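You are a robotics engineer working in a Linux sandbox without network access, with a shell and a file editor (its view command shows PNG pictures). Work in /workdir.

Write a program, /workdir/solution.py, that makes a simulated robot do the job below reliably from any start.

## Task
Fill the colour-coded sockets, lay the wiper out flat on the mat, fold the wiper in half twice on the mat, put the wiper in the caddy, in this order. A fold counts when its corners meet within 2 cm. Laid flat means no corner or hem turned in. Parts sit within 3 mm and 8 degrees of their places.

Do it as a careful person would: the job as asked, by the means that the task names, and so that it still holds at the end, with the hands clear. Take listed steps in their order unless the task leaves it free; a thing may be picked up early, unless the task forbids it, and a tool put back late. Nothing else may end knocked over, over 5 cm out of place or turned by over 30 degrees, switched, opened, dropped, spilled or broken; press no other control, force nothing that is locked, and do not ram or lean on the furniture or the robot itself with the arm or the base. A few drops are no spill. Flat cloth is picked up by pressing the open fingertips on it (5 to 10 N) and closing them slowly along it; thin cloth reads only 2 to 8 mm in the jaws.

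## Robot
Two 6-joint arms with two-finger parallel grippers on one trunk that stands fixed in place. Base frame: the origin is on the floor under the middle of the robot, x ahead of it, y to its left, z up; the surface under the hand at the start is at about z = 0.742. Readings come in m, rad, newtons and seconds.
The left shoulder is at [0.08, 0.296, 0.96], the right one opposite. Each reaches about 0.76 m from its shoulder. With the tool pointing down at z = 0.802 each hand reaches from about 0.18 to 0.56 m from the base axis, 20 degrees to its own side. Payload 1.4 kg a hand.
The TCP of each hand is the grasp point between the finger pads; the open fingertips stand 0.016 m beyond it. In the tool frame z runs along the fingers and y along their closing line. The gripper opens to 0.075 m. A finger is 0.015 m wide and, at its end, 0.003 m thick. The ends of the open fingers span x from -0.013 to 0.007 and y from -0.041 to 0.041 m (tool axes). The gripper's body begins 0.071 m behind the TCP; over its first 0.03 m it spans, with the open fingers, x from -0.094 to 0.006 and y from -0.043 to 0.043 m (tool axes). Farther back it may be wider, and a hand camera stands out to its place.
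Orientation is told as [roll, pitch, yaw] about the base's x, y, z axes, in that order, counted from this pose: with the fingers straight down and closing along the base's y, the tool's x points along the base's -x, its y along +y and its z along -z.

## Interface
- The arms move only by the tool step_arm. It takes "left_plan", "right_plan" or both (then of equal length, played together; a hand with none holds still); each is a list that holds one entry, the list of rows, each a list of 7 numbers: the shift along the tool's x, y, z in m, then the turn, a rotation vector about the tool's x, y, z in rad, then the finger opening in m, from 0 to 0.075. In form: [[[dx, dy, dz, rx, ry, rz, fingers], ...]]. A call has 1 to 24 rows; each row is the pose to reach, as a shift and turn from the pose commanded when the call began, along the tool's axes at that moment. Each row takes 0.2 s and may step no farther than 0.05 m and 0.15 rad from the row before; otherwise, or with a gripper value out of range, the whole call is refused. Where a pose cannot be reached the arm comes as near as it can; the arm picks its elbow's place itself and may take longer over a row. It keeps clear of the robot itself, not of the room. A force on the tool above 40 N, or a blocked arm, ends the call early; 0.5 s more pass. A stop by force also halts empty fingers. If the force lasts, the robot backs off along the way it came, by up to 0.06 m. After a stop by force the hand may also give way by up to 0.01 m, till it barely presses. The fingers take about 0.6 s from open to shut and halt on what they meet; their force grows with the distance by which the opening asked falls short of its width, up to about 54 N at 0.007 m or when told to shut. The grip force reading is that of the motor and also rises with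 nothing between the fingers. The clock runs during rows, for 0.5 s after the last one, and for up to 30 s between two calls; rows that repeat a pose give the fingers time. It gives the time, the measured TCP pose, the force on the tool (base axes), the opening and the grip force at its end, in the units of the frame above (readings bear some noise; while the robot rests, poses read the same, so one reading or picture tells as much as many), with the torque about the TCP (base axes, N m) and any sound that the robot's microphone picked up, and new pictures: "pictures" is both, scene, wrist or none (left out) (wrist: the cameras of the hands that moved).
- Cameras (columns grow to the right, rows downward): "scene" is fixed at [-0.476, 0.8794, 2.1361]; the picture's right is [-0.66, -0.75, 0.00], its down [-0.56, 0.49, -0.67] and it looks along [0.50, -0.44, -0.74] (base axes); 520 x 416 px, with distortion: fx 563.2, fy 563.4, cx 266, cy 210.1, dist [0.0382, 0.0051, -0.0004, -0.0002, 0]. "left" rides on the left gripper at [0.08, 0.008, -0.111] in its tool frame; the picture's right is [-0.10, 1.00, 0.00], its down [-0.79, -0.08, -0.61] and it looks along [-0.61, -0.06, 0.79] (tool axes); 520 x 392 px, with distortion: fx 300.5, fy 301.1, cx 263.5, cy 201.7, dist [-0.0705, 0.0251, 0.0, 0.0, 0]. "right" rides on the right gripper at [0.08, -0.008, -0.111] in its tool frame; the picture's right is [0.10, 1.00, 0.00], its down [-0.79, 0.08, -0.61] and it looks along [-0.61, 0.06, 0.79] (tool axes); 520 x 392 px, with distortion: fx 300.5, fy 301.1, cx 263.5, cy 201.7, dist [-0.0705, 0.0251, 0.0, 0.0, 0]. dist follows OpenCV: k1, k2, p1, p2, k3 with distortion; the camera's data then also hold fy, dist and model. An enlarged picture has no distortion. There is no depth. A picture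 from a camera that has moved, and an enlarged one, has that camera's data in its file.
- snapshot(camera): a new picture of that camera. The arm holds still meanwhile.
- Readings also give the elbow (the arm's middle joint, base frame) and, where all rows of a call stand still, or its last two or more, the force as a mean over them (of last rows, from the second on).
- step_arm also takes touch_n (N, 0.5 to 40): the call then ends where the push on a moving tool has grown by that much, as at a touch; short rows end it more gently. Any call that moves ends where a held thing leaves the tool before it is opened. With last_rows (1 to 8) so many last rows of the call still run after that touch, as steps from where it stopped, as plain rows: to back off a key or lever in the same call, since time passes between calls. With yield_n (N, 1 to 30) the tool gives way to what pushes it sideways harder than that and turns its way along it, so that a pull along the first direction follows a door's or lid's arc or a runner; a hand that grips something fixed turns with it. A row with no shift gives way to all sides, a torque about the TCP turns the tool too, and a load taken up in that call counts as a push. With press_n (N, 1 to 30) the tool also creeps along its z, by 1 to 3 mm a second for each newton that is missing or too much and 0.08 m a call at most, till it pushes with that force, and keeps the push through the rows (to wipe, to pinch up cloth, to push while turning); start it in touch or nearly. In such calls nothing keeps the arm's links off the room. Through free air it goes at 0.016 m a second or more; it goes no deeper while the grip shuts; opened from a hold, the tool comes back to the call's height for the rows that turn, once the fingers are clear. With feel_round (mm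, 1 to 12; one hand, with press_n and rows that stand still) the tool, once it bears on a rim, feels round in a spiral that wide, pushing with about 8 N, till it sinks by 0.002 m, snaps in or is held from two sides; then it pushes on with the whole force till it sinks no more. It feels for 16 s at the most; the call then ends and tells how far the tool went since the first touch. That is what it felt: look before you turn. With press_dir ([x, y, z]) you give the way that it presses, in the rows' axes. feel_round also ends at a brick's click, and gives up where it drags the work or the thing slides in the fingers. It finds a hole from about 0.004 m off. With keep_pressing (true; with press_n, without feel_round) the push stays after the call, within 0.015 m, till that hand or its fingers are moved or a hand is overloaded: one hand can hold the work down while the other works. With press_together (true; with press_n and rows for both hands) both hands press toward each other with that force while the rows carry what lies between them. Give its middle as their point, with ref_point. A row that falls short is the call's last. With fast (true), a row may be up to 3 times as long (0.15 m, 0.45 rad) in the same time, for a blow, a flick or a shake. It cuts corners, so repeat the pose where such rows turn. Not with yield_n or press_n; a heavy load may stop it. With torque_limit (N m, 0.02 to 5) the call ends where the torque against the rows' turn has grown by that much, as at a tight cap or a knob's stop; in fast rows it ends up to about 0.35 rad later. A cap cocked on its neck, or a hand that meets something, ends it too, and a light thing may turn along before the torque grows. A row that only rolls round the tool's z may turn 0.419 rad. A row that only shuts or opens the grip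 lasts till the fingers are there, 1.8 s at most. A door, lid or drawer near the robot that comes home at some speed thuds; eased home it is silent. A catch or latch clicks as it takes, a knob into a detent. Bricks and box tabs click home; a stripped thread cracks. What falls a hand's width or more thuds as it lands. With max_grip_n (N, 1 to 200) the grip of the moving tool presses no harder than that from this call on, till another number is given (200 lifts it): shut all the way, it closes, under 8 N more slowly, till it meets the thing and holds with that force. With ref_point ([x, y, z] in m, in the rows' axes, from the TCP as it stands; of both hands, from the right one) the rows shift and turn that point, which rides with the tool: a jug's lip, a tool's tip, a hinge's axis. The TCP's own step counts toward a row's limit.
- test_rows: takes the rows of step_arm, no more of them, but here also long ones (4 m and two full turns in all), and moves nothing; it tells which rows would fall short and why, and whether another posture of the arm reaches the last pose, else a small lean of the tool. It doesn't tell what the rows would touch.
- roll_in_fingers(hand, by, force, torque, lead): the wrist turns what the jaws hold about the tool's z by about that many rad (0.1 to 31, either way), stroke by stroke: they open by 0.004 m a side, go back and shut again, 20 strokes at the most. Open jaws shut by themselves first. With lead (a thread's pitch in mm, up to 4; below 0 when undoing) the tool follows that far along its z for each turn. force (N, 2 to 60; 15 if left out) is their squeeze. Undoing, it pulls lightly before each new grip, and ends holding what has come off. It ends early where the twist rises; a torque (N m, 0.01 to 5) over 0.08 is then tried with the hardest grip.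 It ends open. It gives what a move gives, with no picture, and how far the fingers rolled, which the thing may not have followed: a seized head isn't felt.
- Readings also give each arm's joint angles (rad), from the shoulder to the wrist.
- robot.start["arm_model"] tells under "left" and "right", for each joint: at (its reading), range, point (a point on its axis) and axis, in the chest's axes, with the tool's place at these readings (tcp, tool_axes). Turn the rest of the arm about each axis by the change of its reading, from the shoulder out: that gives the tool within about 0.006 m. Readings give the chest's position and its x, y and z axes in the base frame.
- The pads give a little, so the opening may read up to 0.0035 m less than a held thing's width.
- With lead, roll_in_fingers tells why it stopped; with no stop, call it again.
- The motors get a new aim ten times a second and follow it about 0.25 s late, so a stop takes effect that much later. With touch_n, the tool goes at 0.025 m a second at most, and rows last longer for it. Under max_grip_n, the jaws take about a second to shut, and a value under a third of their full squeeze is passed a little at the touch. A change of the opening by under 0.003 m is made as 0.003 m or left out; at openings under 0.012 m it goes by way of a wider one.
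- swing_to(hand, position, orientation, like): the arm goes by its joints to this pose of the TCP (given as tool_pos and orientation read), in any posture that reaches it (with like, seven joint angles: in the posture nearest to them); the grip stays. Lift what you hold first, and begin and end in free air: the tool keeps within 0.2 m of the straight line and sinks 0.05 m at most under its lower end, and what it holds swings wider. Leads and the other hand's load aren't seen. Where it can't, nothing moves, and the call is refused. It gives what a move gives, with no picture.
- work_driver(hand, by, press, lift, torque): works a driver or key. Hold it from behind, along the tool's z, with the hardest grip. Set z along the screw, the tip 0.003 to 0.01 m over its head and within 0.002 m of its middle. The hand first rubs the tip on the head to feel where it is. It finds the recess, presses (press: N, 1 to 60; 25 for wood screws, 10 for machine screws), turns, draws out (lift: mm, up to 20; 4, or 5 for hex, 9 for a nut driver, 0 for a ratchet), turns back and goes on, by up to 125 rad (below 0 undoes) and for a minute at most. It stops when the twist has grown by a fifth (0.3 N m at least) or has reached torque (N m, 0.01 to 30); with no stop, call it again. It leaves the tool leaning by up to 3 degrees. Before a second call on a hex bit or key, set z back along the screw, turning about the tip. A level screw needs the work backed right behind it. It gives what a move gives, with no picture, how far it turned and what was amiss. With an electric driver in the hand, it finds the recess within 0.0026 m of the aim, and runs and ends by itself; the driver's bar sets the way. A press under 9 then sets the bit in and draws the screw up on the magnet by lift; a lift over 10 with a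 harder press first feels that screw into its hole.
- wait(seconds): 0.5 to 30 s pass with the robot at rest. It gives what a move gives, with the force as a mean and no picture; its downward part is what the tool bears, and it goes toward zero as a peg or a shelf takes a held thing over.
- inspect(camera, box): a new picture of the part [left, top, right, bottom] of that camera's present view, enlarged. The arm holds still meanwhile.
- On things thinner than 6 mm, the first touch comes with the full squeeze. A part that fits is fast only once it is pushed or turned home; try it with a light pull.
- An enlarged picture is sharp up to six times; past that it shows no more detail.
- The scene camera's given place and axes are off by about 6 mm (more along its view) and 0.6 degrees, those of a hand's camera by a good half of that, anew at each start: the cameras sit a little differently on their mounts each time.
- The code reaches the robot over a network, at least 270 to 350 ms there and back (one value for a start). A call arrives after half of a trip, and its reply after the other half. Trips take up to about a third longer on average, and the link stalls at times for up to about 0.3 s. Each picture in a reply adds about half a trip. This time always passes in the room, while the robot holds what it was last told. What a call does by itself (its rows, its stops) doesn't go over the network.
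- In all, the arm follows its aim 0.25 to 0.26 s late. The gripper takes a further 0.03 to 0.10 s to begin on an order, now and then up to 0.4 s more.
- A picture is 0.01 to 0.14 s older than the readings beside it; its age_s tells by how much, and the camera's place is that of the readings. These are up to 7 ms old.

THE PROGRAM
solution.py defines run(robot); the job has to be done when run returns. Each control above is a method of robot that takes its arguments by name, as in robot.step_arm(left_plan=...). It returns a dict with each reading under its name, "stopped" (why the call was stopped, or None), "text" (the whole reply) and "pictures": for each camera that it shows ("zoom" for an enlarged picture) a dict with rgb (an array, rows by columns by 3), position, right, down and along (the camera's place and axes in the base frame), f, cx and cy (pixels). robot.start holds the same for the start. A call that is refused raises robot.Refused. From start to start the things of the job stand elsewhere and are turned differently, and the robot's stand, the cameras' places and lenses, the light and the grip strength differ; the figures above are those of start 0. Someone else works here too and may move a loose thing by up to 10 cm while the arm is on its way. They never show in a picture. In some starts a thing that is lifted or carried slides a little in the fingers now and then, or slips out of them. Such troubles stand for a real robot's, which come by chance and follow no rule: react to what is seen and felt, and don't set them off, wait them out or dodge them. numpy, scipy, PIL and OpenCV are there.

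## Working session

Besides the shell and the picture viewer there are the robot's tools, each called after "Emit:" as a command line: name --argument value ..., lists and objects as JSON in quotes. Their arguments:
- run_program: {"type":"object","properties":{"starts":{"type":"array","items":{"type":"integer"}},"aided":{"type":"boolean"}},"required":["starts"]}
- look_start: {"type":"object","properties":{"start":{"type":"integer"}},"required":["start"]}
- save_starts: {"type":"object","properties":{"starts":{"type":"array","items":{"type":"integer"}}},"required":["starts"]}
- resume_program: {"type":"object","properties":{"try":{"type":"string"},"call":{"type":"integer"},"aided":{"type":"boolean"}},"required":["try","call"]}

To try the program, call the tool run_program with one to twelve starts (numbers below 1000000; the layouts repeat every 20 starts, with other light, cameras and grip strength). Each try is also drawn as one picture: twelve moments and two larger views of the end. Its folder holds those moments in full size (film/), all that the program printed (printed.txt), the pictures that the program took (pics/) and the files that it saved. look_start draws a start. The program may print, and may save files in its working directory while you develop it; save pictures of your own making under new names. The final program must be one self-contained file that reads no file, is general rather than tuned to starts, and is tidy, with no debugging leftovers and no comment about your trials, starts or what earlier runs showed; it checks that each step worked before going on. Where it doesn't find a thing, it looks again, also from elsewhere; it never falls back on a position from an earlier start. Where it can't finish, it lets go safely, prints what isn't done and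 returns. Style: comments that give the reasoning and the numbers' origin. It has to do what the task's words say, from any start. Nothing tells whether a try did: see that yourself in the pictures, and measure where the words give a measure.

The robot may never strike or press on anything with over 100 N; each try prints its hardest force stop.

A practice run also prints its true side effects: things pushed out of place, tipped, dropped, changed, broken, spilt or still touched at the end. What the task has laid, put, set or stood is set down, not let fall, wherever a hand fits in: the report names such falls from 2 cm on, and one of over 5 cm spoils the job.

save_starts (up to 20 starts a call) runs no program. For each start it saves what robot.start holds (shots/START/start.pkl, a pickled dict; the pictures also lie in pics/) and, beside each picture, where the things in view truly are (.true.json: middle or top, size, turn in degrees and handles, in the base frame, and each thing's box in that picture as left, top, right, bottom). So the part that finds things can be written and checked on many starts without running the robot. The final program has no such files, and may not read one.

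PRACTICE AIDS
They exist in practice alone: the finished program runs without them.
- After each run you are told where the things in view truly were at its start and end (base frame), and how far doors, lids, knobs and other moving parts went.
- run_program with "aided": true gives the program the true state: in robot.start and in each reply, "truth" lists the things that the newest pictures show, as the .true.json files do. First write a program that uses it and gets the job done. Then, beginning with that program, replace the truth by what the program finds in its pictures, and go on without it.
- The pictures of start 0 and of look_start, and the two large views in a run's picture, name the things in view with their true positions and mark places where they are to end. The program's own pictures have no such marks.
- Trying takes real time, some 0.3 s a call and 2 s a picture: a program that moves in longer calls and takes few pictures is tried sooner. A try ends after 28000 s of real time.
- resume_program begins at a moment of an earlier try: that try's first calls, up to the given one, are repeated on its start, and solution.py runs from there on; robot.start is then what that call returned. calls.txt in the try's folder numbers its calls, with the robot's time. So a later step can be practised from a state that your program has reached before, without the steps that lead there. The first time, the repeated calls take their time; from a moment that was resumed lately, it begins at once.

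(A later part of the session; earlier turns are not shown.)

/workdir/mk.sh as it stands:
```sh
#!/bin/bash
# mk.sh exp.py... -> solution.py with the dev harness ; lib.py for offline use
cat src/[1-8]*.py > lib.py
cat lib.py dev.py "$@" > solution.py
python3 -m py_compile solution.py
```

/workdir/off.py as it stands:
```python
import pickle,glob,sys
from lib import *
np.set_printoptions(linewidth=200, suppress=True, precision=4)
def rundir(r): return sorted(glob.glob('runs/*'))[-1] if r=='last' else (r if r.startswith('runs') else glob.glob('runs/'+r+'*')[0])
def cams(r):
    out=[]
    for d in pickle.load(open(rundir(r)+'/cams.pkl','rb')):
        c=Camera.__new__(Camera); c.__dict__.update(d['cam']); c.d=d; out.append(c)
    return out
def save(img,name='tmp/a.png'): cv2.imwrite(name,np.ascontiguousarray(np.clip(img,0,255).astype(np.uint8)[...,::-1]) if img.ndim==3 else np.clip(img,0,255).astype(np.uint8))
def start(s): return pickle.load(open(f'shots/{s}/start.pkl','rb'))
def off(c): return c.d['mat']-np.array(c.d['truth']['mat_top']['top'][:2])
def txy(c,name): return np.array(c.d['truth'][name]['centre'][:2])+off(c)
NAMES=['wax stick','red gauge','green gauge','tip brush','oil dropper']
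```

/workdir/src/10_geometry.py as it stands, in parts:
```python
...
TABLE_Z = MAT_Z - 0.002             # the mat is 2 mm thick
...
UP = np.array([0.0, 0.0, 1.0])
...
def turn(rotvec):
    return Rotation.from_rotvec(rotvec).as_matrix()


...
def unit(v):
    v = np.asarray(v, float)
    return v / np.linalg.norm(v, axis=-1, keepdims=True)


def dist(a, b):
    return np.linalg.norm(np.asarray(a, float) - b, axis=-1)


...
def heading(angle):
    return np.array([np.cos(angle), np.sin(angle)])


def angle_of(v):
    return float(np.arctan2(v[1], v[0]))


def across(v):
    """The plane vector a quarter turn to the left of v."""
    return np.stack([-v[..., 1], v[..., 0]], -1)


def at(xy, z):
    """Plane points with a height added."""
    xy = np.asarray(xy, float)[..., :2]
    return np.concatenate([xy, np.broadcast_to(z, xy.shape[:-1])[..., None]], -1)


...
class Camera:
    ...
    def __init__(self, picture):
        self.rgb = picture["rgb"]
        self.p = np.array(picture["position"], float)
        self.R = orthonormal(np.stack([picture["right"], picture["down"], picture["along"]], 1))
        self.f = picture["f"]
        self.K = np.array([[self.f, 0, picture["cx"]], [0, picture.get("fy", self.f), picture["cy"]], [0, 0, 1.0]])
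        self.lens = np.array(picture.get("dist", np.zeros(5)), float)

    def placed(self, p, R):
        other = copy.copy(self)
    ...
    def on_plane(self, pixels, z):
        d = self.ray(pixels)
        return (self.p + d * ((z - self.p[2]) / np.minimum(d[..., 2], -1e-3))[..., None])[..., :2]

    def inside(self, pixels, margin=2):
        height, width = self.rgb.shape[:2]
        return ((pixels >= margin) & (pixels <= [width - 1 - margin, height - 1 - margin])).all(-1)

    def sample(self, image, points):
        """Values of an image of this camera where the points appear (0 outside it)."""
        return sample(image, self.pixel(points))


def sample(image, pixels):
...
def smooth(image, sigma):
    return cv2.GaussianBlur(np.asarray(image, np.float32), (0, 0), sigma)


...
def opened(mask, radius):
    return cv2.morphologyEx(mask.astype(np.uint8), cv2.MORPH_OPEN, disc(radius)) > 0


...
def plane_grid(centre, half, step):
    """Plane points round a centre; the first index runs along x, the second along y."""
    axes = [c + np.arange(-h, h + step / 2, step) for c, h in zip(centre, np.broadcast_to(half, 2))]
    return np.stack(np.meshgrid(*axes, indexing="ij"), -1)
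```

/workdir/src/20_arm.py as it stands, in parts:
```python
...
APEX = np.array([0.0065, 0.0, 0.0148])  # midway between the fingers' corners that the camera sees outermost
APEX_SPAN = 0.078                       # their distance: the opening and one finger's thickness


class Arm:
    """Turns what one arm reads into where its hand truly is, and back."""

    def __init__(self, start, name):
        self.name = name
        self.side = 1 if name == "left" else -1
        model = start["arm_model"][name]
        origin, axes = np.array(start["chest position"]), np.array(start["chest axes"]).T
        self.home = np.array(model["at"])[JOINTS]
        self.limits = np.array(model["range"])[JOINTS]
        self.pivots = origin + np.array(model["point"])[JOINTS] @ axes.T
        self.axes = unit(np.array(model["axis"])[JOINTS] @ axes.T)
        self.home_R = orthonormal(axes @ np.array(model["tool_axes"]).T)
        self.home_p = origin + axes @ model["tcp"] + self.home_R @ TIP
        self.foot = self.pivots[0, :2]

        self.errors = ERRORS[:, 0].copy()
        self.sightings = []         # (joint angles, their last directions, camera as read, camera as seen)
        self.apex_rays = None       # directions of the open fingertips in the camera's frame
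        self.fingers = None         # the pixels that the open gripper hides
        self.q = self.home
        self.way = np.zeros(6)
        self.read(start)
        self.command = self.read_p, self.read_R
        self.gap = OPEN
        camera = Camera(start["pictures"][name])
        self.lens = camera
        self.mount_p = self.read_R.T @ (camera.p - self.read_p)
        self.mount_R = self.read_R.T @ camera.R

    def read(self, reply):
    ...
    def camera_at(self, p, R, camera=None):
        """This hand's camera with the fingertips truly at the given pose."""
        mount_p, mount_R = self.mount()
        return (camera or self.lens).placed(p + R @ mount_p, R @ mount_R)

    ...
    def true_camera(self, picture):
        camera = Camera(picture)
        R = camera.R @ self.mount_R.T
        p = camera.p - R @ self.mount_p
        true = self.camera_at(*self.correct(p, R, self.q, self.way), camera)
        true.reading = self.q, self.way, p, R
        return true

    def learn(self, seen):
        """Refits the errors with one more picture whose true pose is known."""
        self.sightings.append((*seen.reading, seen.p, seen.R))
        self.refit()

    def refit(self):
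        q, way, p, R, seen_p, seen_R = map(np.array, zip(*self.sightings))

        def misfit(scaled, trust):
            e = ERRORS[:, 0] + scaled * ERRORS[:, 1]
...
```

View /workdir/tmp/a.png

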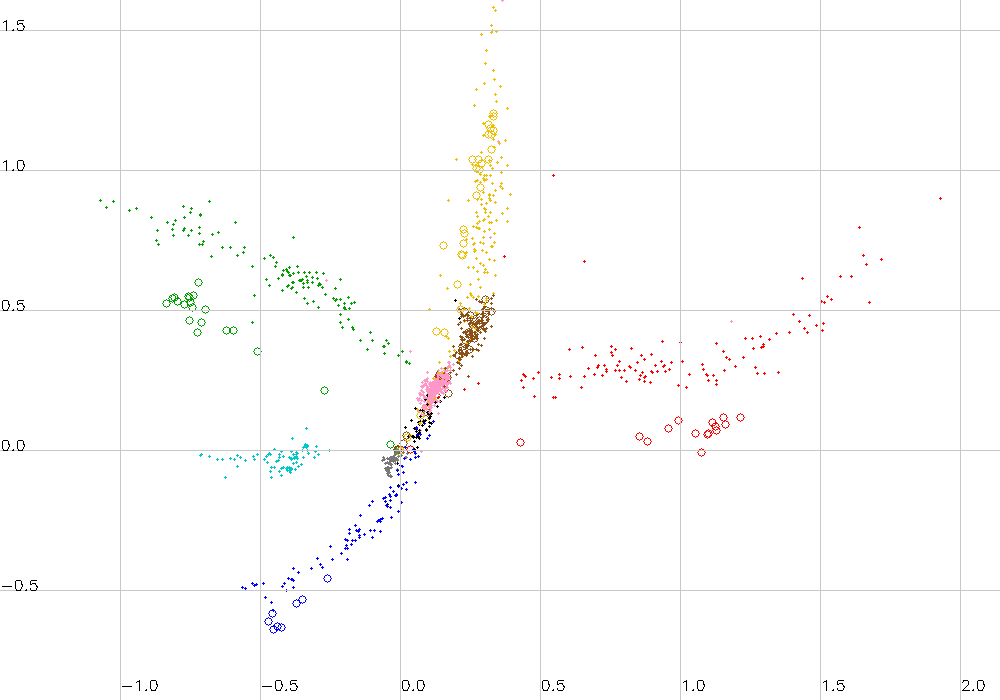

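```bash
cd /workdir && python3 - <<'E'
s=open('src/20_arm.py').read()
s=s.replace("        self.fingers = None         # the pixels that the open gripper hides\n","")
s=s.replace('''        true.reading = self.q, self.way, p, R
        return true
''','''        true.reading = self.q, self.way, p, R
        true.clear = self.unhidden(camera, self.width)
        return true

    def unhidden(self, camera, opening):
        """The pixels of this hand's camera that its own gripper leaves free."""
        view = self.camera_at(np.zeros(3), np.eye(3), camera)
        hidden = np.zeros(camera.rgb.shape[:2], np.uint8)
        for corners in (FINGER + [0, opening / 2, 0], (FINGER + [0, opening / 2, 0]) * [1, -1, 1], PALM):
            cv2.fillConvexPoly(hidden, cv2.convexHull(np.round(view.pixel(corners)).astype(np.int32)), 1)
        return hidden == 0
''')
s=s.replace('''# their distance: the opening and one finger's thickness
''','''# their distance: the opening and one finger's thickness
# Hulls of a shut finger and of the gripper's body, from the fingertips, as the hand's camera shows them.
FINGER = np.array([(x, y, z) for z, far, thick in ((0.001, -0.004, 0.004), (-0.08, -0.068, 0.028))
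                   for x in (0.0075, far) for y in (-0.001, thick)])
PALM = np.array([(x, y, z) for x, z, half in ((0.01, -0.073, 0.068), (-0.06, -0.065, 0.068), (-0.06, -0.125, 0.07),
                                              (0.01, -0.11, 0.05)) for y in (-half, half)])
''')
open('src/20_arm.py','w').write(s)
s=open('src/10_geometry.py').read()
s=s.replace('''        self.lens = np.array(picture.get("dist", np.zeros(5)), float)
''','''        self.lens = np.array(picture.get("dist", np.zeros(5)), float)
        self.clear = np.ones(self.rgb.shape[:2], bool)      # the pixels that the robot doesn't hide
''')
open('src/10_geometry.py','w').write(s)
s=open('off.py').read()
s=s.replace("c.d=d; out.append(c)","""c.d=d; out.append(c)
        a=Arm.__new__(Arm); a.mount=lambda m=d['mount']: m; c.clear=a.unhidden(c,d['width'])""")
open('off.py','w').write(s)
E
cat > src/40_vision.py <<'E'


# ---------------------------------------------------------------------------------------------
# Colours and edges
# ---------------------------------------------------------------------------------------------

def tints(rgb):
    """log(red / green) and log(green / blue): light and shade change them little."""
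    red, green, blue = np.moveaxis(np.log(np.asarray(rgb, np.float32) + 8), -1, 0)
    return red - green, green - blue


def colour_masks(rgb):
    """Where a picture shows each of the five colours of the code.

    Their tints are about: red (1, 0.3), green (-0.5, 0.6), blue (-0.3, -0.4), yellow (0.3, 1),
    brown (0.25, 0.45).  Brown lies so near the table's (0.13, 0.22) that it is judged against it.
    """
    a, b = tints(smooth(rgb, 0.7))
    table = (a > 0.03) & (a < 0.2) & (b > 0.1) & (b < 0.32) & (rgb[..., 0] > 90)
    table_a, table_b = (np.median(a[table]), np.median(b[table])) if table.mean() > 0.03 else (0.13, 0.22)
    warmer = 0.5 * (a - table_a) + 0.87 * (b - table_b)
    return {"red": (a > 0.5) & (a > b), "green": (a < -0.08) & (b > 0.25), "blue": b < -0.17,
            "yellow": (b > 0.6) & (a > 0.05) & (a < b),
            "brown": (warmer > 0.12) & (b <= 0.6) & (a > 0.35 * b) & (a < 1.1 * b)}


def edge_profile(camera, pixels, normals, reach):
    """How sharply the colour changes along each normal, at half-pixel steps within `reach`."""
    if not hasattr(camera, "shades"):
        rgb = smooth(camera.rgb, 0.8)
        camera.shades = np.stack([0.7 * np.log(rgb.mean(-1) + 8), *tints(rgb)], -1)
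    steps = np.arange(-reach - 1, reach + 1.01, 0.5)
    spots = pixels[:, None] + steps[:, None] * normals[:, None]
    shades = sample(camera.shades, spots)
    seen = sample(camera.clear, spots) > 0.99
    change = np.linalg.norm(shades[:, 4:] - shades[:, :-4], axis=-1)
    return steps[2:-2], change * (seen[:, 4:] & seen[:, :-4])


def fit_edges(camera, model, guess, spread, reaches):
    """Fits a wire model to the edges in a picture.

    model(x) gives points on its edges and points a little farther along them.  x stays near `guess`
    by `spread`; edges are sought within each of `reaches` (m) in turn.  Returns x and the share
    of the points in view that lie on an edge.
    """
    guess, spread = np.array(guess, float), np.array(spread, float)
    x, share = guess, 0.0
    for reach in reaches:
        points, onward = model(x)
        pixels = camera.pixel(points)
        normals = unit(across(camera.pixel(onward) - pixels) + 1e-9)
        scale = camera.f / np.median(dist(points, camera.p))        # pixels per metre
        steps, change = edge_profile(camera, pixels, normals, max(2, round(reach * scale)))
        # Of two edges the nearer is the likelier, however strong the other is.
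        peaks = (change[:, 1:-1] >= change[:, :-2]) & (change[:, 1:-1] > change[:, 2:]) & (change[:, 1:-1] > 0.04)
        worth = peaks * np.sqrt(np.minimum(change[:, 1:-1], 0.4)) * (1 - 0.5 * (steps[1:-1] / steps[-1]) ** 2)
        best, each = worth.argmax(1) + 1, np.arange(len(pixels))
        low, top, high = (change[each, best + k] for k in (-1, 0, 1))
        offsets = steps[best] + 0.25 * (high - low) / np.maximum(2 * top - low - high, 1e-6)
        found = worth.any(1)
        if found.sum() < 12:
            return x, 0.0
        targets = (pixels + offsets[:, None] * normals)[found]
        width = max(0.5, 0.2 * reach * scale)

        def gaps(x):
            return ((camera.pixel(model(x)[0][found]) - targets) * normals[found]).sum(1)

        def misfit(z):
            # Neighbouring points err alike, so each counts for a third.  Far ones are other edges.
            u = gaps(guess + z * spread) / width
            return np.r_[u / np.sqrt(3 * (1 + u * u / 2)), z]

        x = guess + spread * least_squares(misfit, (x - guess) / spread, diff_step=None, max_nfev=6).x
        in_view = (sample(camera.clear, pixels) > 0.99).sum()
        share = (np.abs(gaps(x)) < max(0.8, 0.0004 * scale)).sum() / max(in_view, found.sum())
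    return x, share
E
cat > src/50_parts.py <<'E'


# ---------------------------------------------------------------------------------------------
# The parts and the caddy, and how they are found
# ---------------------------------------------------------------------------------------------

class Part:
    """A round part.  Its pose is its foot's middle and the direction from there to its top."""

    def __init__(self, name, colour, rings, paint):
        self.name, self.colour = name, colour
        self.rings = np.array(rings) / 1000     # (height, radius) from the foot up
        self.paint = paint                      # between rings: 1 the code's colour, 0 another, 2 either
        self.radius, self.height = self.rings[0, 1], self.rings[-1, 0]
        painted = [self.rings[i:i + 2, 0] for i, kind in enumerate(paint) if kind == 1]
        self.middle = (np.min(painted) + np.max(painted)) / 2
        self.foot = self.axis = None
        self.seated = False

    def circles(self, camera, foot, axis, angles):
        """Points on all rings, at angles counted from the side that faces the camera."""
        side = unit(np.cross(axis, camera.p - foot))
        spokes = np.cos(angles)[..., None] * np.cross(side, axis) + np.sin(angles)[..., None] * side
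        return foot + self.rings[:, :1, None] * axis + self.rings[:, 1:, None] * spokes

    def wire(self, camera, foot, axis, lowest=-1.0):
        """Its outline and the near halves of its rings, as fit_edges takes them, from a height up."""
        away = np.linalg.norm(np.cross(axis, camera.p - foot))
        rim = np.arccos(np.minimum(self.rings[:, 1:] / away, 0.9))       # where the view grazes each ring
        angles = rim * np.linspace(-0.9, 0.9, 15)
        arcs, onward = (self.circles(camera, foot, axis, angles + d) for d in (0, 0.01))
        edges = [(arcs[i], onward[i]) for i in range(len(arcs)) if self.rings[i, 0] > lowest
                 and not (0 < i < len(arcs) - 1 and 2 in self.paint[i - 1:i + 1])]
        sides = self.circles(camera, foot, axis, rim * [-1, 1])
        for i in range(len(sides) - 1):
            heights = np.arange(max(self.rings[i, 0], lowest) + 0.002, self.rings[i + 1, 0] - 0.001, 0.002)
            shares = ((heights - self.rings[i, 0]) / (self.rings[i + 1, 0] - self.rings[i, 0] + 1e-9))[:, None, None]
            edges.append([(sides[i] + (shares + d) * (sides[i + 1] - sides[i])).reshape(-1, 3) for d in (0, 0.01)])
        return tuple(np.concatenate(points) for points in zip(*edges))

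    def overlap(self, camera, mask, foot, axis):
        """How well (0 to 1) the pose explains a mask of its colour, and the shift (pixels) that would help."""
        rings = camera.pixel(self.circles(camera, foot, axis, np.linspace(0, 2 * np.pi, 12, endpoint=False)))
        margin = 0.3 * np.ptp(rings[0], axis=0).max()
        size = np.array(mask.shape[::-1])
        low = np.clip(rings.min((0, 1)) - margin, 0, size).astype(int)
        high = np.clip(rings.max((0, 1)) + margin, 0, size).astype(int)
        if (high - low).min() < 4:
            return 0.0, np.zeros(2)
        drawn = np.zeros((high - low)[::-1], np.uint8)
        for i in range(len(self.paint))[::1 if (camera.p - foot) @ axis > self.middle else -1]:    # far ones first
            hull = cv2.convexHull(np.round((rings[i:i + 2].reshape(-1, 2) - low) * 16).astype(np.int32))
            cv2.fillConvexPoly(drawn, hull, self.paint[i], shift=4)
        window = np.s_[low[1]:high[1], low[0]:high[0]]
        counts = camera.clear[window] & (drawn != 2)
        expected, seen = counts & (drawn == 1), counts & mask[window]
        if expected.sum() < 20 or not seen.any():
            return 0.0, np.zeros(2)
        in_view = expected.sum() / (drawn == 1).sum() * camera.inside(rings).mean()
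        shift = (np.argwhere(seen).mean(0) - np.argwhere(expected).mean(0))[::-1]
        return (expected & seen).sum() / (expected | seen).sum() * min(1, in_view / 0.8), shift

    def pose_at(self, xy, floor, direction=None):
        """Standing at xy, or lying with its coloured middle there and its top toward a direction."""
        if direction is None:
            return at(xy, floor), UP
        axis = at(heading(direction), 0)
        return at(xy, floor + self.radius) - self.middle * axis, axis

    def sight(self, camera, floor_at):
        """The best match in a picture, standing or lying, as (score, foot, axis); None if there is none."""
        if not hasattr(camera, "colours"):
            camera.colours = colour_masks(camera.rgb)
        mask = camera.colours[self.colour] & camera.clear
        _, _, stats, middles = cv2.connectedComponentsWithStats(opened(mask, 1).astype(np.uint8))
        matches = []
        for area, pixel in zip(stats[1:, cv2.CC_STAT_AREA], middles[1:]):
            xy = camera.on_plane(pixel, TABLE_Z + 0.02)
            distance = dist(at(xy, TABLE_Z), camera.p)
            # The coloured pieces show between 1.5 and 30 square cm, whichever way they face.
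            if distance > 0.6 or not 1.5e-4 < area * (distance / camera.f) ** 2 < 30e-4:
                continue
            for floor in {floor_at(camera.on_plane(pixel, z)) for z in (TABLE_Z + 0.01, TABLE_Z + 0.04)}:
                for direction in (None, *np.arange(0, 2 * np.pi, np.pi / 8)):
                    z = floor + (self.middle if direction is None else self.radius)
                    spot = pixel
                    for _ in range(3):
                        xy = camera.on_plane(spot, z)
                        score, shift = self.overlap(camera, mask, *self.pose_at(xy, floor, direction))
                        spot = spot + shift
                        if score < 0.25:
                            break
                    if score > 0.4 and floor_at(xy) == floor:
                        matches.append((score, xy, floor, direction))
        # The colour alone doesn't tell top from foot; the edges of the whole shape do.
        matches.sort(key=lambda match: -match[0])
        best = None
        for _, xy, floor, direction in [m for m in matches if m[3] is None][:2] + \
                                       [m for m in matches if m[3] is not None][:5]:
            def pose(x):
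                return self.pose_at(x[:2], floor, None if direction is None else x[2])
            x, share = fit_edges(camera, lambda x: self.wire(camera, *pose(x)), [*xy, direction or 0],
                                 [0.003, 0.003, 0.2], [0.004, 0.002, 0.0015])
            score = (self.overlap(camera, mask, *pose(x))[0] + share) / 2
            if best is None or score > best[0]:
                best = score, *pose(x)
        return best


def kit():
    """The five parts, measured in close pictures (mm)."""
    gauge = [(0, 10), (45, 10), (45, 5.7), (64.5, 5.7)], (1, 1, 0)
    return [Part("wax stick", "blue", [(0, 11.5), (33, 11.5), (60, 11.5)], (0, 1)),
            Part("red gauge", "red", *gauge), Part("green gauge", "green", *gauge),
            Part("tip brush", "brown", [(0, 11), (50, 11), (50, 8), (72, 10)], (1, 1, 2)),
            Part("oil dropper", "yellow", [(0, 13.5), (24, 13.5), (44, 13.5), (52, 13.5), (64, 6), (84, 2.5)],
                 (1, 2, 1, 1, 0))]


STRIP_Z = TABLE_Z + 0.024       # the top of the socket strip and of the tray's rim
TRAY_Z = TABLE_Z + 0.004        # the floor of the tray and of the sockets
PITCH = 0.04
LABEL_HALF = np.array([0.005, 0.013])
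LABEL_AHEAD = -0.024            # from its socket, along the caddy
CADDY_BOX = np.array([[-0.033, -0.108], [0.297, 0.108]])    # from the middle socket: along, across
TRAY_BOX = np.array([[0.031, -0.1], [0.289, 0.1]])


def find_labels(camera):
    """The colour labels in a picture, as (colour, place, direction of the long side)."""
    points = plane_grid(camera.on_plane(camera.pixel(camera.p + camera.R[:, 2]), STRIP_Z), 0.3, 0.001)
    pixels = camera.pixel(at(points, STRIP_Z)).astype(np.float32)
    a, b = tints(cv2.remap(camera.rgb, pixels, None, cv2.INTER_LINEAR))
    seen = cv2.remap(camera.clear.astype(np.uint8), pixels, None, cv2.INTER_NEAREST) > 0
    pieces = ndimage.label(opened((np.hypot(a, b) > 0.2) & seen, 1))[0]
    labels = []
    for number, window in enumerate(ndimage.find_objects(pieces), 1):
        piece = pieces[window] == number
        if 170 < piece.sum() < 400:         # 26 by 10 mm, give or take the blur
            spots = points[window][piece]
            spread, axes = np.linalg.eigh(np.cov(spots.T))
            if np.all(np.abs(np.sqrt(3 * spread) - LABEL_HALF) < 0.0017) and piece.sum() > 1e7 * np.sqrt(spread.prod()):
                u, v = np.median(a[window][piece]), np.median(b[window][piece])
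                colour = "blue" if v < -0.15 else "green" if u < 0 else "red" if u > v else \
                    "yellow" if v > 0.58 else "brown"
                labels.append((colour, spots.mean(0), axes[:, 1]))
    return labels


class Caddy:
    """The caddy's pose, given by its middle socket and the direction from there into the tray."""

    def __init__(self):
        self.origin, self.yaw = None, 0.0
        self.slots = None       # for each colour, how many pitches its socket lies to the left of the middle

    def place(self, local, pose=None):
        x, y, yaw = (*self.origin, self.yaw) if pose is None else pose
        local = np.asarray(local, float)
        return [x, y] + local[..., :1] * heading(yaw) + local[..., 1:] * across(heading(yaw))

    def local(self, xy):
        return (np.asarray(xy)[..., :2] - self.origin) @ np.c_[heading(self.yaw), across(heading(self.yaw))]

    def socket(self, part):
        return self.place([0, self.slots[part.colour] * PITCH])

    def within(self, box, xy, margin=0.0):
        local = self.local(xy)
        return ((local > box[0] - margin) & (local < box[1] + margin)).all(-1)

    def read_code(self, cameras):
        """Finds the row of five labels, and which colour is where; says whether it could."""
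        labels = [label for camera in cameras for label in find_labels(camera)]
        for _, middle, along in labels:
            along = along * np.sign(along[1])       # the caddy's front faces the robot
            row = {}
            for colour, place, _ in labels:
                slot = round((place - middle) @ along / PITCH)
                if abs(slot) <= 2 and dist(place, middle + slot * PITCH * along) < 0.008:
                    row[colour] = slot
            if sorted(row.values()) == [-2, -1, 0, 1, 2]:
                self.slots = row
                return any([self.sight(camera) for camera in cameras])
        return False

    def sight(self, camera):
        """Takes the pose from a picture that shows two labels or more; says whether it did."""
        labels = find_labels(camera)
        poses = []
        for colour, place, along in labels:
            for other, there, _ in labels:
                gap = (self.slots[other] - self.slots[colour]) * PITCH
                if gap > 0 and abs(dist(place, there) - gap) < 0.004 and abs(unit(there - place) @ along) > 0.97:
                    yaw = angle_of(there - place) - np.pi / 2
                    poses.append((gap, *self.place([-LABEL_AHEAD, -self.slots[colour] * PITCH], (*place, yaw)), yaw))
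        if not poses:
            return False
        *origin, self.yaw = max(poses)[1:]
        self.origin = np.array(origin)
        return True

    def wire(self, pose, height, colours):
        """The outlines of these colours' labels, as fit_edges takes them."""
        corners = LABEL_HALF * [[-1, -1], [-1, 1], [1, 1], [1, -1], [-1, -1]]
        ring = np.concatenate([np.linspace(a, b, count)[1:-1]
                               for a, b, count in zip(corners, corners[1:], (12, 7, 12, 7))])
        onward = ring + 0.001 * (np.abs(ring) < LABEL_HALF - 1e-6)
        middles = np.array([[[LABEL_AHEAD, self.slots[colour] * PITCH]] for colour in colours])
        return tuple(at(self.place((middles + points).reshape(-1, 2), pose), height) for points in (ring, onward))
E
./mk.sh ecloth.py p3.py; cat > t8.py <<'E'
from off import *
import time
K=kit(); bad=[]; T=time.time(); n=0
for run in sorted(glob.glob(sys.argv[1])):
    C=[c for c in cams(run) if c.d['arm']=='left' and c.d['note'][:5] in('surve','hover')]
    if not C: continue
    cad=Caddy(); ok=cad.read_code(C[:3]); print(run,ok,cad.slots and list(sorted(cad.slots,key=cad.slots.get)),((cad.origin-txy(C[0],'caddy'))*1000).round(1),round(cad.yaw,3))
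    fl=lambda xy: TRAY_Z if cad.within(TRAY_BOX,xy) else STRIP_Z if cad.within(CADDY_BOX,xy) else TABLE_Z
    for i,c in enumerate(C):
        line=c.d['note'][:9]; n+=1
        for p in K:
            t=c.d['truth'][p.name]; m=p.sight(c,fl); P=at(txy(c,p.name),t['centre'][2]); vis=c.sample(c.clear,P[None])[0]>0
            soc='S' if t['centre'][2]-t['size'][2]/2>0.7425 else ' '
            if m is None: line+=' | %s   --      '%('v'+soc if vis else '  '); continue
            e=dist(m[1]+m[2]*p.height/2,P)*1000
            line+=' | %s %.2f %s%5.1f'%('v'+soc if vis else '  ',m[0],'UL'[int(m[2][2]<.5)]+'ul'[t['tilt']>45],e)
        print(line)
print((time.time()-T)/n)
E
python3 t8.py 'runs/036_start[25]'
```

```text
runs/036_start2 True ['blue', 'red', 'green', 'brown', 'yellow'] [-133.4   -1.8] -0.0
survey | v  0.65 Uu  3.7 |      --       |      --       | v  0.80 Uu  3.9 | v  0.61 Uu  4.3
survey | v  0.64 Uu  2.3 | v  0.70 Uu  4.4 | v  0.69 Uu  4.7 | v  0.67 Uu  3.8 | v  0.56 Uu  4.1
survey |    0.36 Lu248.7 | v  0.72 Uu  1.9 | v  0.66 Uu  1.4 |      --       |      --      
hover wax | v  0.71 Uu  2.4 |      --       | v  0.74 Lu 31.2 | v  0.80 Uu  4.1 |      --      
hover red |      --       | v  0.62 Uu  2.2 | v  0.79 Uu  3.0 |      --       |      --      
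hover gre |      --       |      --       | v  0.71 Uu  1.6 |      --       |      --      
survey | vS 0.61 Lu 33.2 | vS 0.50 Lu 15.9 |      --       | v  0.79 Uu  3.9 | v  0.60 Uu  3.8
survey |    0.44 Lu 10.1 | vS 0.43 Uu 15.1 | v  0.68 Ll  7.0 | v  0.67 Uu  4.2 | v  0.58 Uu  4.3
survey | vS 0.59 Lu 25.4 | vS   --       | v  0.68 Ll 20.0 |      --       |      --      
hover tip | vS 0.66 Lu 33.6 | vS 0.41 Uu 16.7 |    0.37 Ul 24.5 | v  0.75 Uu  1.4 | v  0.59 Uu  2.9
hover oil |      --       | vS 0.41 Lu 23.0 | v  0.79 Ll 19.1 |    0.46 Uu156.6 | v  0.45 Uu  2.2
runs/036_start5 True ['blue', 'red', 'green', 'brown', 'yellow'] [-128.3   -0.3] -0.001
survey | v  0.68 Lu 61.8 | v  0.54 Uu  4.3 |      --       | v  0.71 Uu  6.4 | v  0.58 Uu  6.6
survey | v  0.68 Uu  5.0 | v  0.56 Uu  4.3 | v  0.62 Uu  3.9 | v  0.74 Uu  6.2 | v  0.48 Uu  5.6
survey |    0.41 Lu 39.5 | v  0.66 Uu  5.2 | v  0.64 Uu  2.9 |    0.63 Uu  4.0 |      --      
hover wax | v  0.57 Lu 20.1 | v  0.69 Uu  7.9 | v  0.66 Uu  4.3 | v  0.66 Uu  5.5 | v  0.47 Lu 28.9
hover red |      --       | v  0.64 Uu  6.2 |      --       |      --       |      --      
hover gre | vS 0.68 Lu 33.6 | vS 0.38 Lu 20.4 | v  0.63 Uu  2.8 | v  0.66 Uu  7.0 |      --      
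hover tip | vS 0.66 Lu 36.3 | vS 0.37 Uu 22.8 | v  0.59 Ll  2.4 | v  0.63 Uu 10.7 | v  0.59 Uu  4.5
hover oil |      --       |    0.35 Lu  6.2 | v  0.54 Ll  1.0 | vS 0.42 Uu 23.8 | v  0.53 Uu  5.4
0.5879366146890741
```

```bash
cd /workdir && cat >> off.py <<'E'
def crop_fit(c,p,foot,axis,text,size=200,half=45,extra=None):
    u,v=c.pixel(foot+axis*p.height/2); k=size/(2*half)
    M=np.array([[k,0,size/2-k*u],[0,k,size/2-k*v]]); im=cv2.warpAffine(c.rgb,M,(size,size),flags=cv2.INTER_CUBIC)
    if hasattr(c,'colours'):
        m=cv2.warpAffine(c.colours[p.colour].astype(np.uint8)*255,M,(size,size))>127; im[m^ndimage.binary_erosion(m)]=(0,255,255)
    W=p.wire(c,foot,axis)[0]
    if extra is not None: W=np.r_[W,extra]
    for q in c.pixel(W)@M[:,:2].T+M[:,2]: cv2.circle(im,(int(round(q[0])),int(round(q[1]))),0,(255,0,255),-1)
    cv2.putText(im,text,(2,12),0,0.42,(0,0,0),1); return im
def sheet(ims,cols):
    ims=ims+[ims[0]*0]*(-len(ims)%cols); save(np.vstack([np.hstack(ims[i:i+cols]) for i in range(0,len(ims),cols)]))
E
cat > t9.py <<'E'
from off import *
K=kit(); ims=[]
for run in sorted(glob.glob(sys.argv[1])):
    C=[c for c in cams(run) if c.d['arm']=='left' and c.d['note'][:5] in('surve','hover')]
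    cad=Caddy(); ok=cad.read_code(C[:3])
    fl=lambda xy: TRAY_Z if cad.within(TRAY_BOX,xy) else STRIP_Z if cad.within(CADDY_BOX,xy) else TABLE_Z
    for c in C:
        for p in K:
            m=p.sight(c,fl); t=c.d['truth'][p.name]
            if m and not (t['centre'][2]-t['size'][2]/2>0.7425 and t['tilt']<45): ims.append(crop_fit(c,p,m[1],m[2],'%.2f o%.2f %s'%(m[0],p.overlap(c,c.colours[p.colour],m[1],m[2])[0],'UL'[int(m[2][2]<.5)]),half=c.f*0.045/dist(c.p,m[1]),size=220))
sheet(ims[:35],7)
E
python3 t9.py 'runs/036_start5'
```

```text
(no output)
```

View /workdir/tmp/a.png

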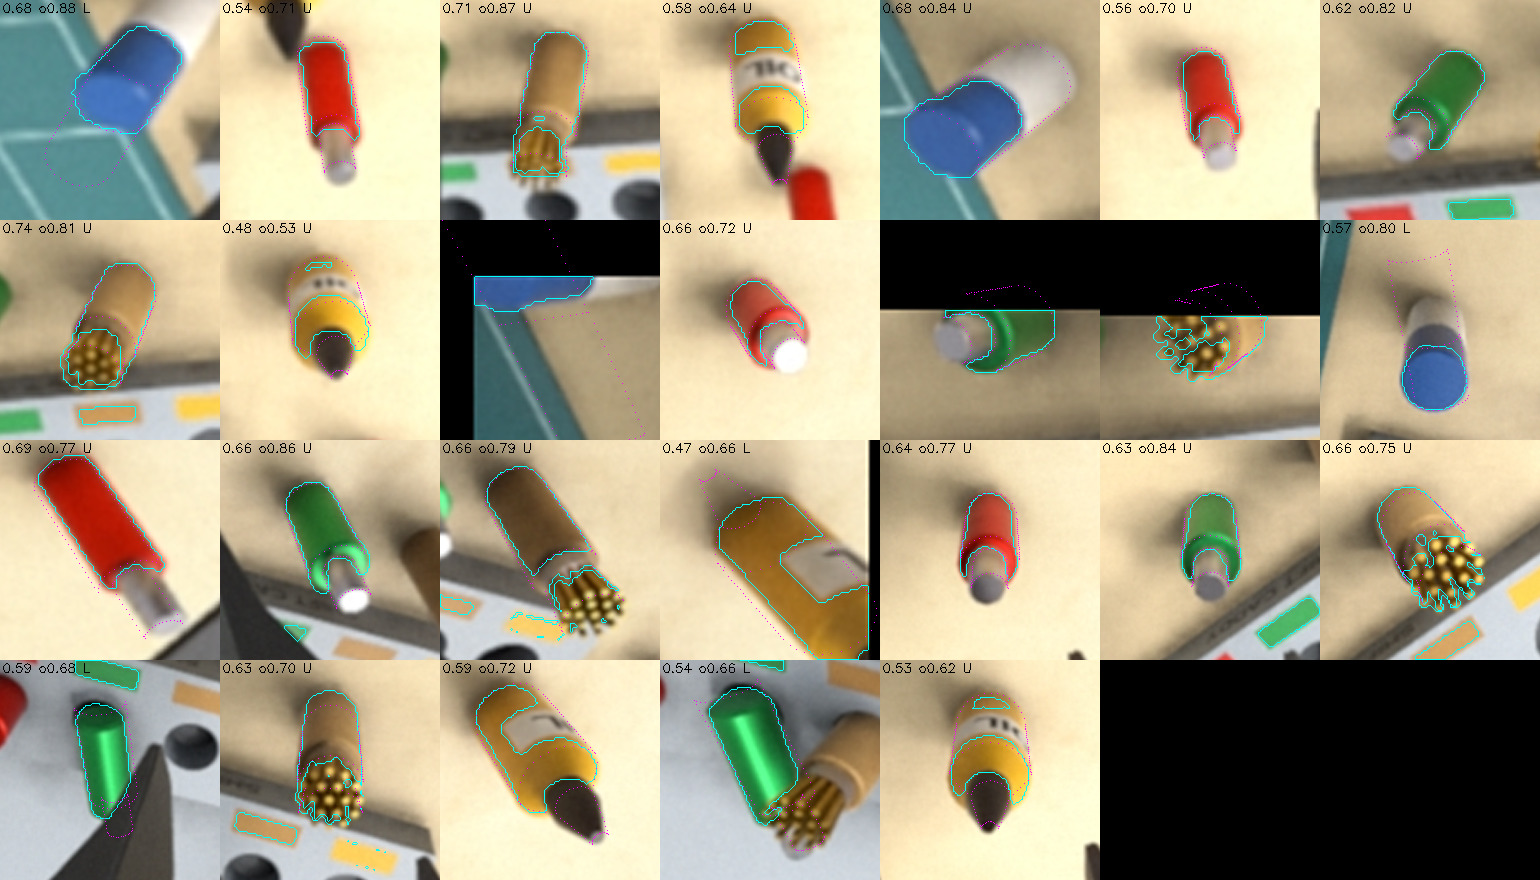

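```bash
cd /workdir && cat > t10.py <<'E'
from off import *
K=kit(); ims=[]; out={p.name:[] for p in K}
for run in sorted(glob.glob('runs/036_start*')):
    for c in cams(run):
        for p in K:
            if c.d['note']=='down '+p.name and c.p[0]>0.17:
                base=p.rings.copy(); hs=np.unique(base[:,0],return_inverse=True); rs=np.unique(base[:,1],return_inverse=True); nh=len(hs[0])-1
                def model(x):
                    p.rings=np.c_[np.r_[0,x[2:2+nh]][hs[1]],x[2+nh:][rs[1]]]
                    q=copy.copy(p); q.rings=base; n=len(q.wire(c,at(x[:2],TABLE_Z),UP)[0])
                    away=dist(c.p[:2],x[:2]); rim=np.arccos(p.rings[:,1:]/away); ang=rim*np.linspace(-.9,.9,15); f=at(x[:2],TABLE_Z)
                    A=[p.circles(c,f,UP,ang+d).reshape(-1,3) for d in (0,.01)]; S=p.circles(c,f,UP,rim*[-1,1])
                    B=[np.concatenate([(S[i]+(np.linspace(.1,.9,12)+d)[:,None,None]*(S[i+1]-S[i])).reshape(-1,3) for i in range(len(S)-1) if base[i+1,0]>base[i,0]]) for d in (0,.01)]
                    return np.r_[A[0],B[0]],np.r_[A[1],B[1]]
                x0=np.r_[txy(c,p.name),hs[0][1:],rs[0]]
                x,sh=fit_edges(c,model,x0,[.004,.004]+[1e-6]*(len(x0)-2),[.005,.003,.002])
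                x,sh=fit_edges(c,model,x,[.004,.004]+[.003]*nh+[.001]*len(rs[0]),[.002,.001,.001])
                out[p.name].append(np.r_[x[2:]*1000,sh]); 
                if run[-1] in '35': ims.append(crop_fit(c,p,at(x[:2],TABLE_Z),UP,'%.2f'%sh,half=170,size=300))
                p.rings=base
for k,v in out.items(): print(k); print(np.round(np.median(v,0),1),np.round(np.std(v,0),1))
sheet(ims,5)
E
python3 t10.py
```

```text
wax stick
[34.7 61.3 11.4  0.9] [0.2 0.8 0.1 0. ]
red gauge
[43.7 65.1  5.8  9.8  0.9] [0.6 0.3 0.2 0.1 0.1]
green gauge
[43.9 65.3  5.3  9.9  0.9] [0.8 0.3 0.1 0.2 0.1]
tip brush
[48.5 71.   7.9  9.7 11.   0.8] [0.5 0.6 0.2 0.2 0.1 0. ]
oil dropper
[24.2 44.  52.3 64.5 84.4  2.7  6.8 13.5  0.7] [0.3 0.5 0.4 0.4 0.4 0.3 0.5 0.2 0.1]
```

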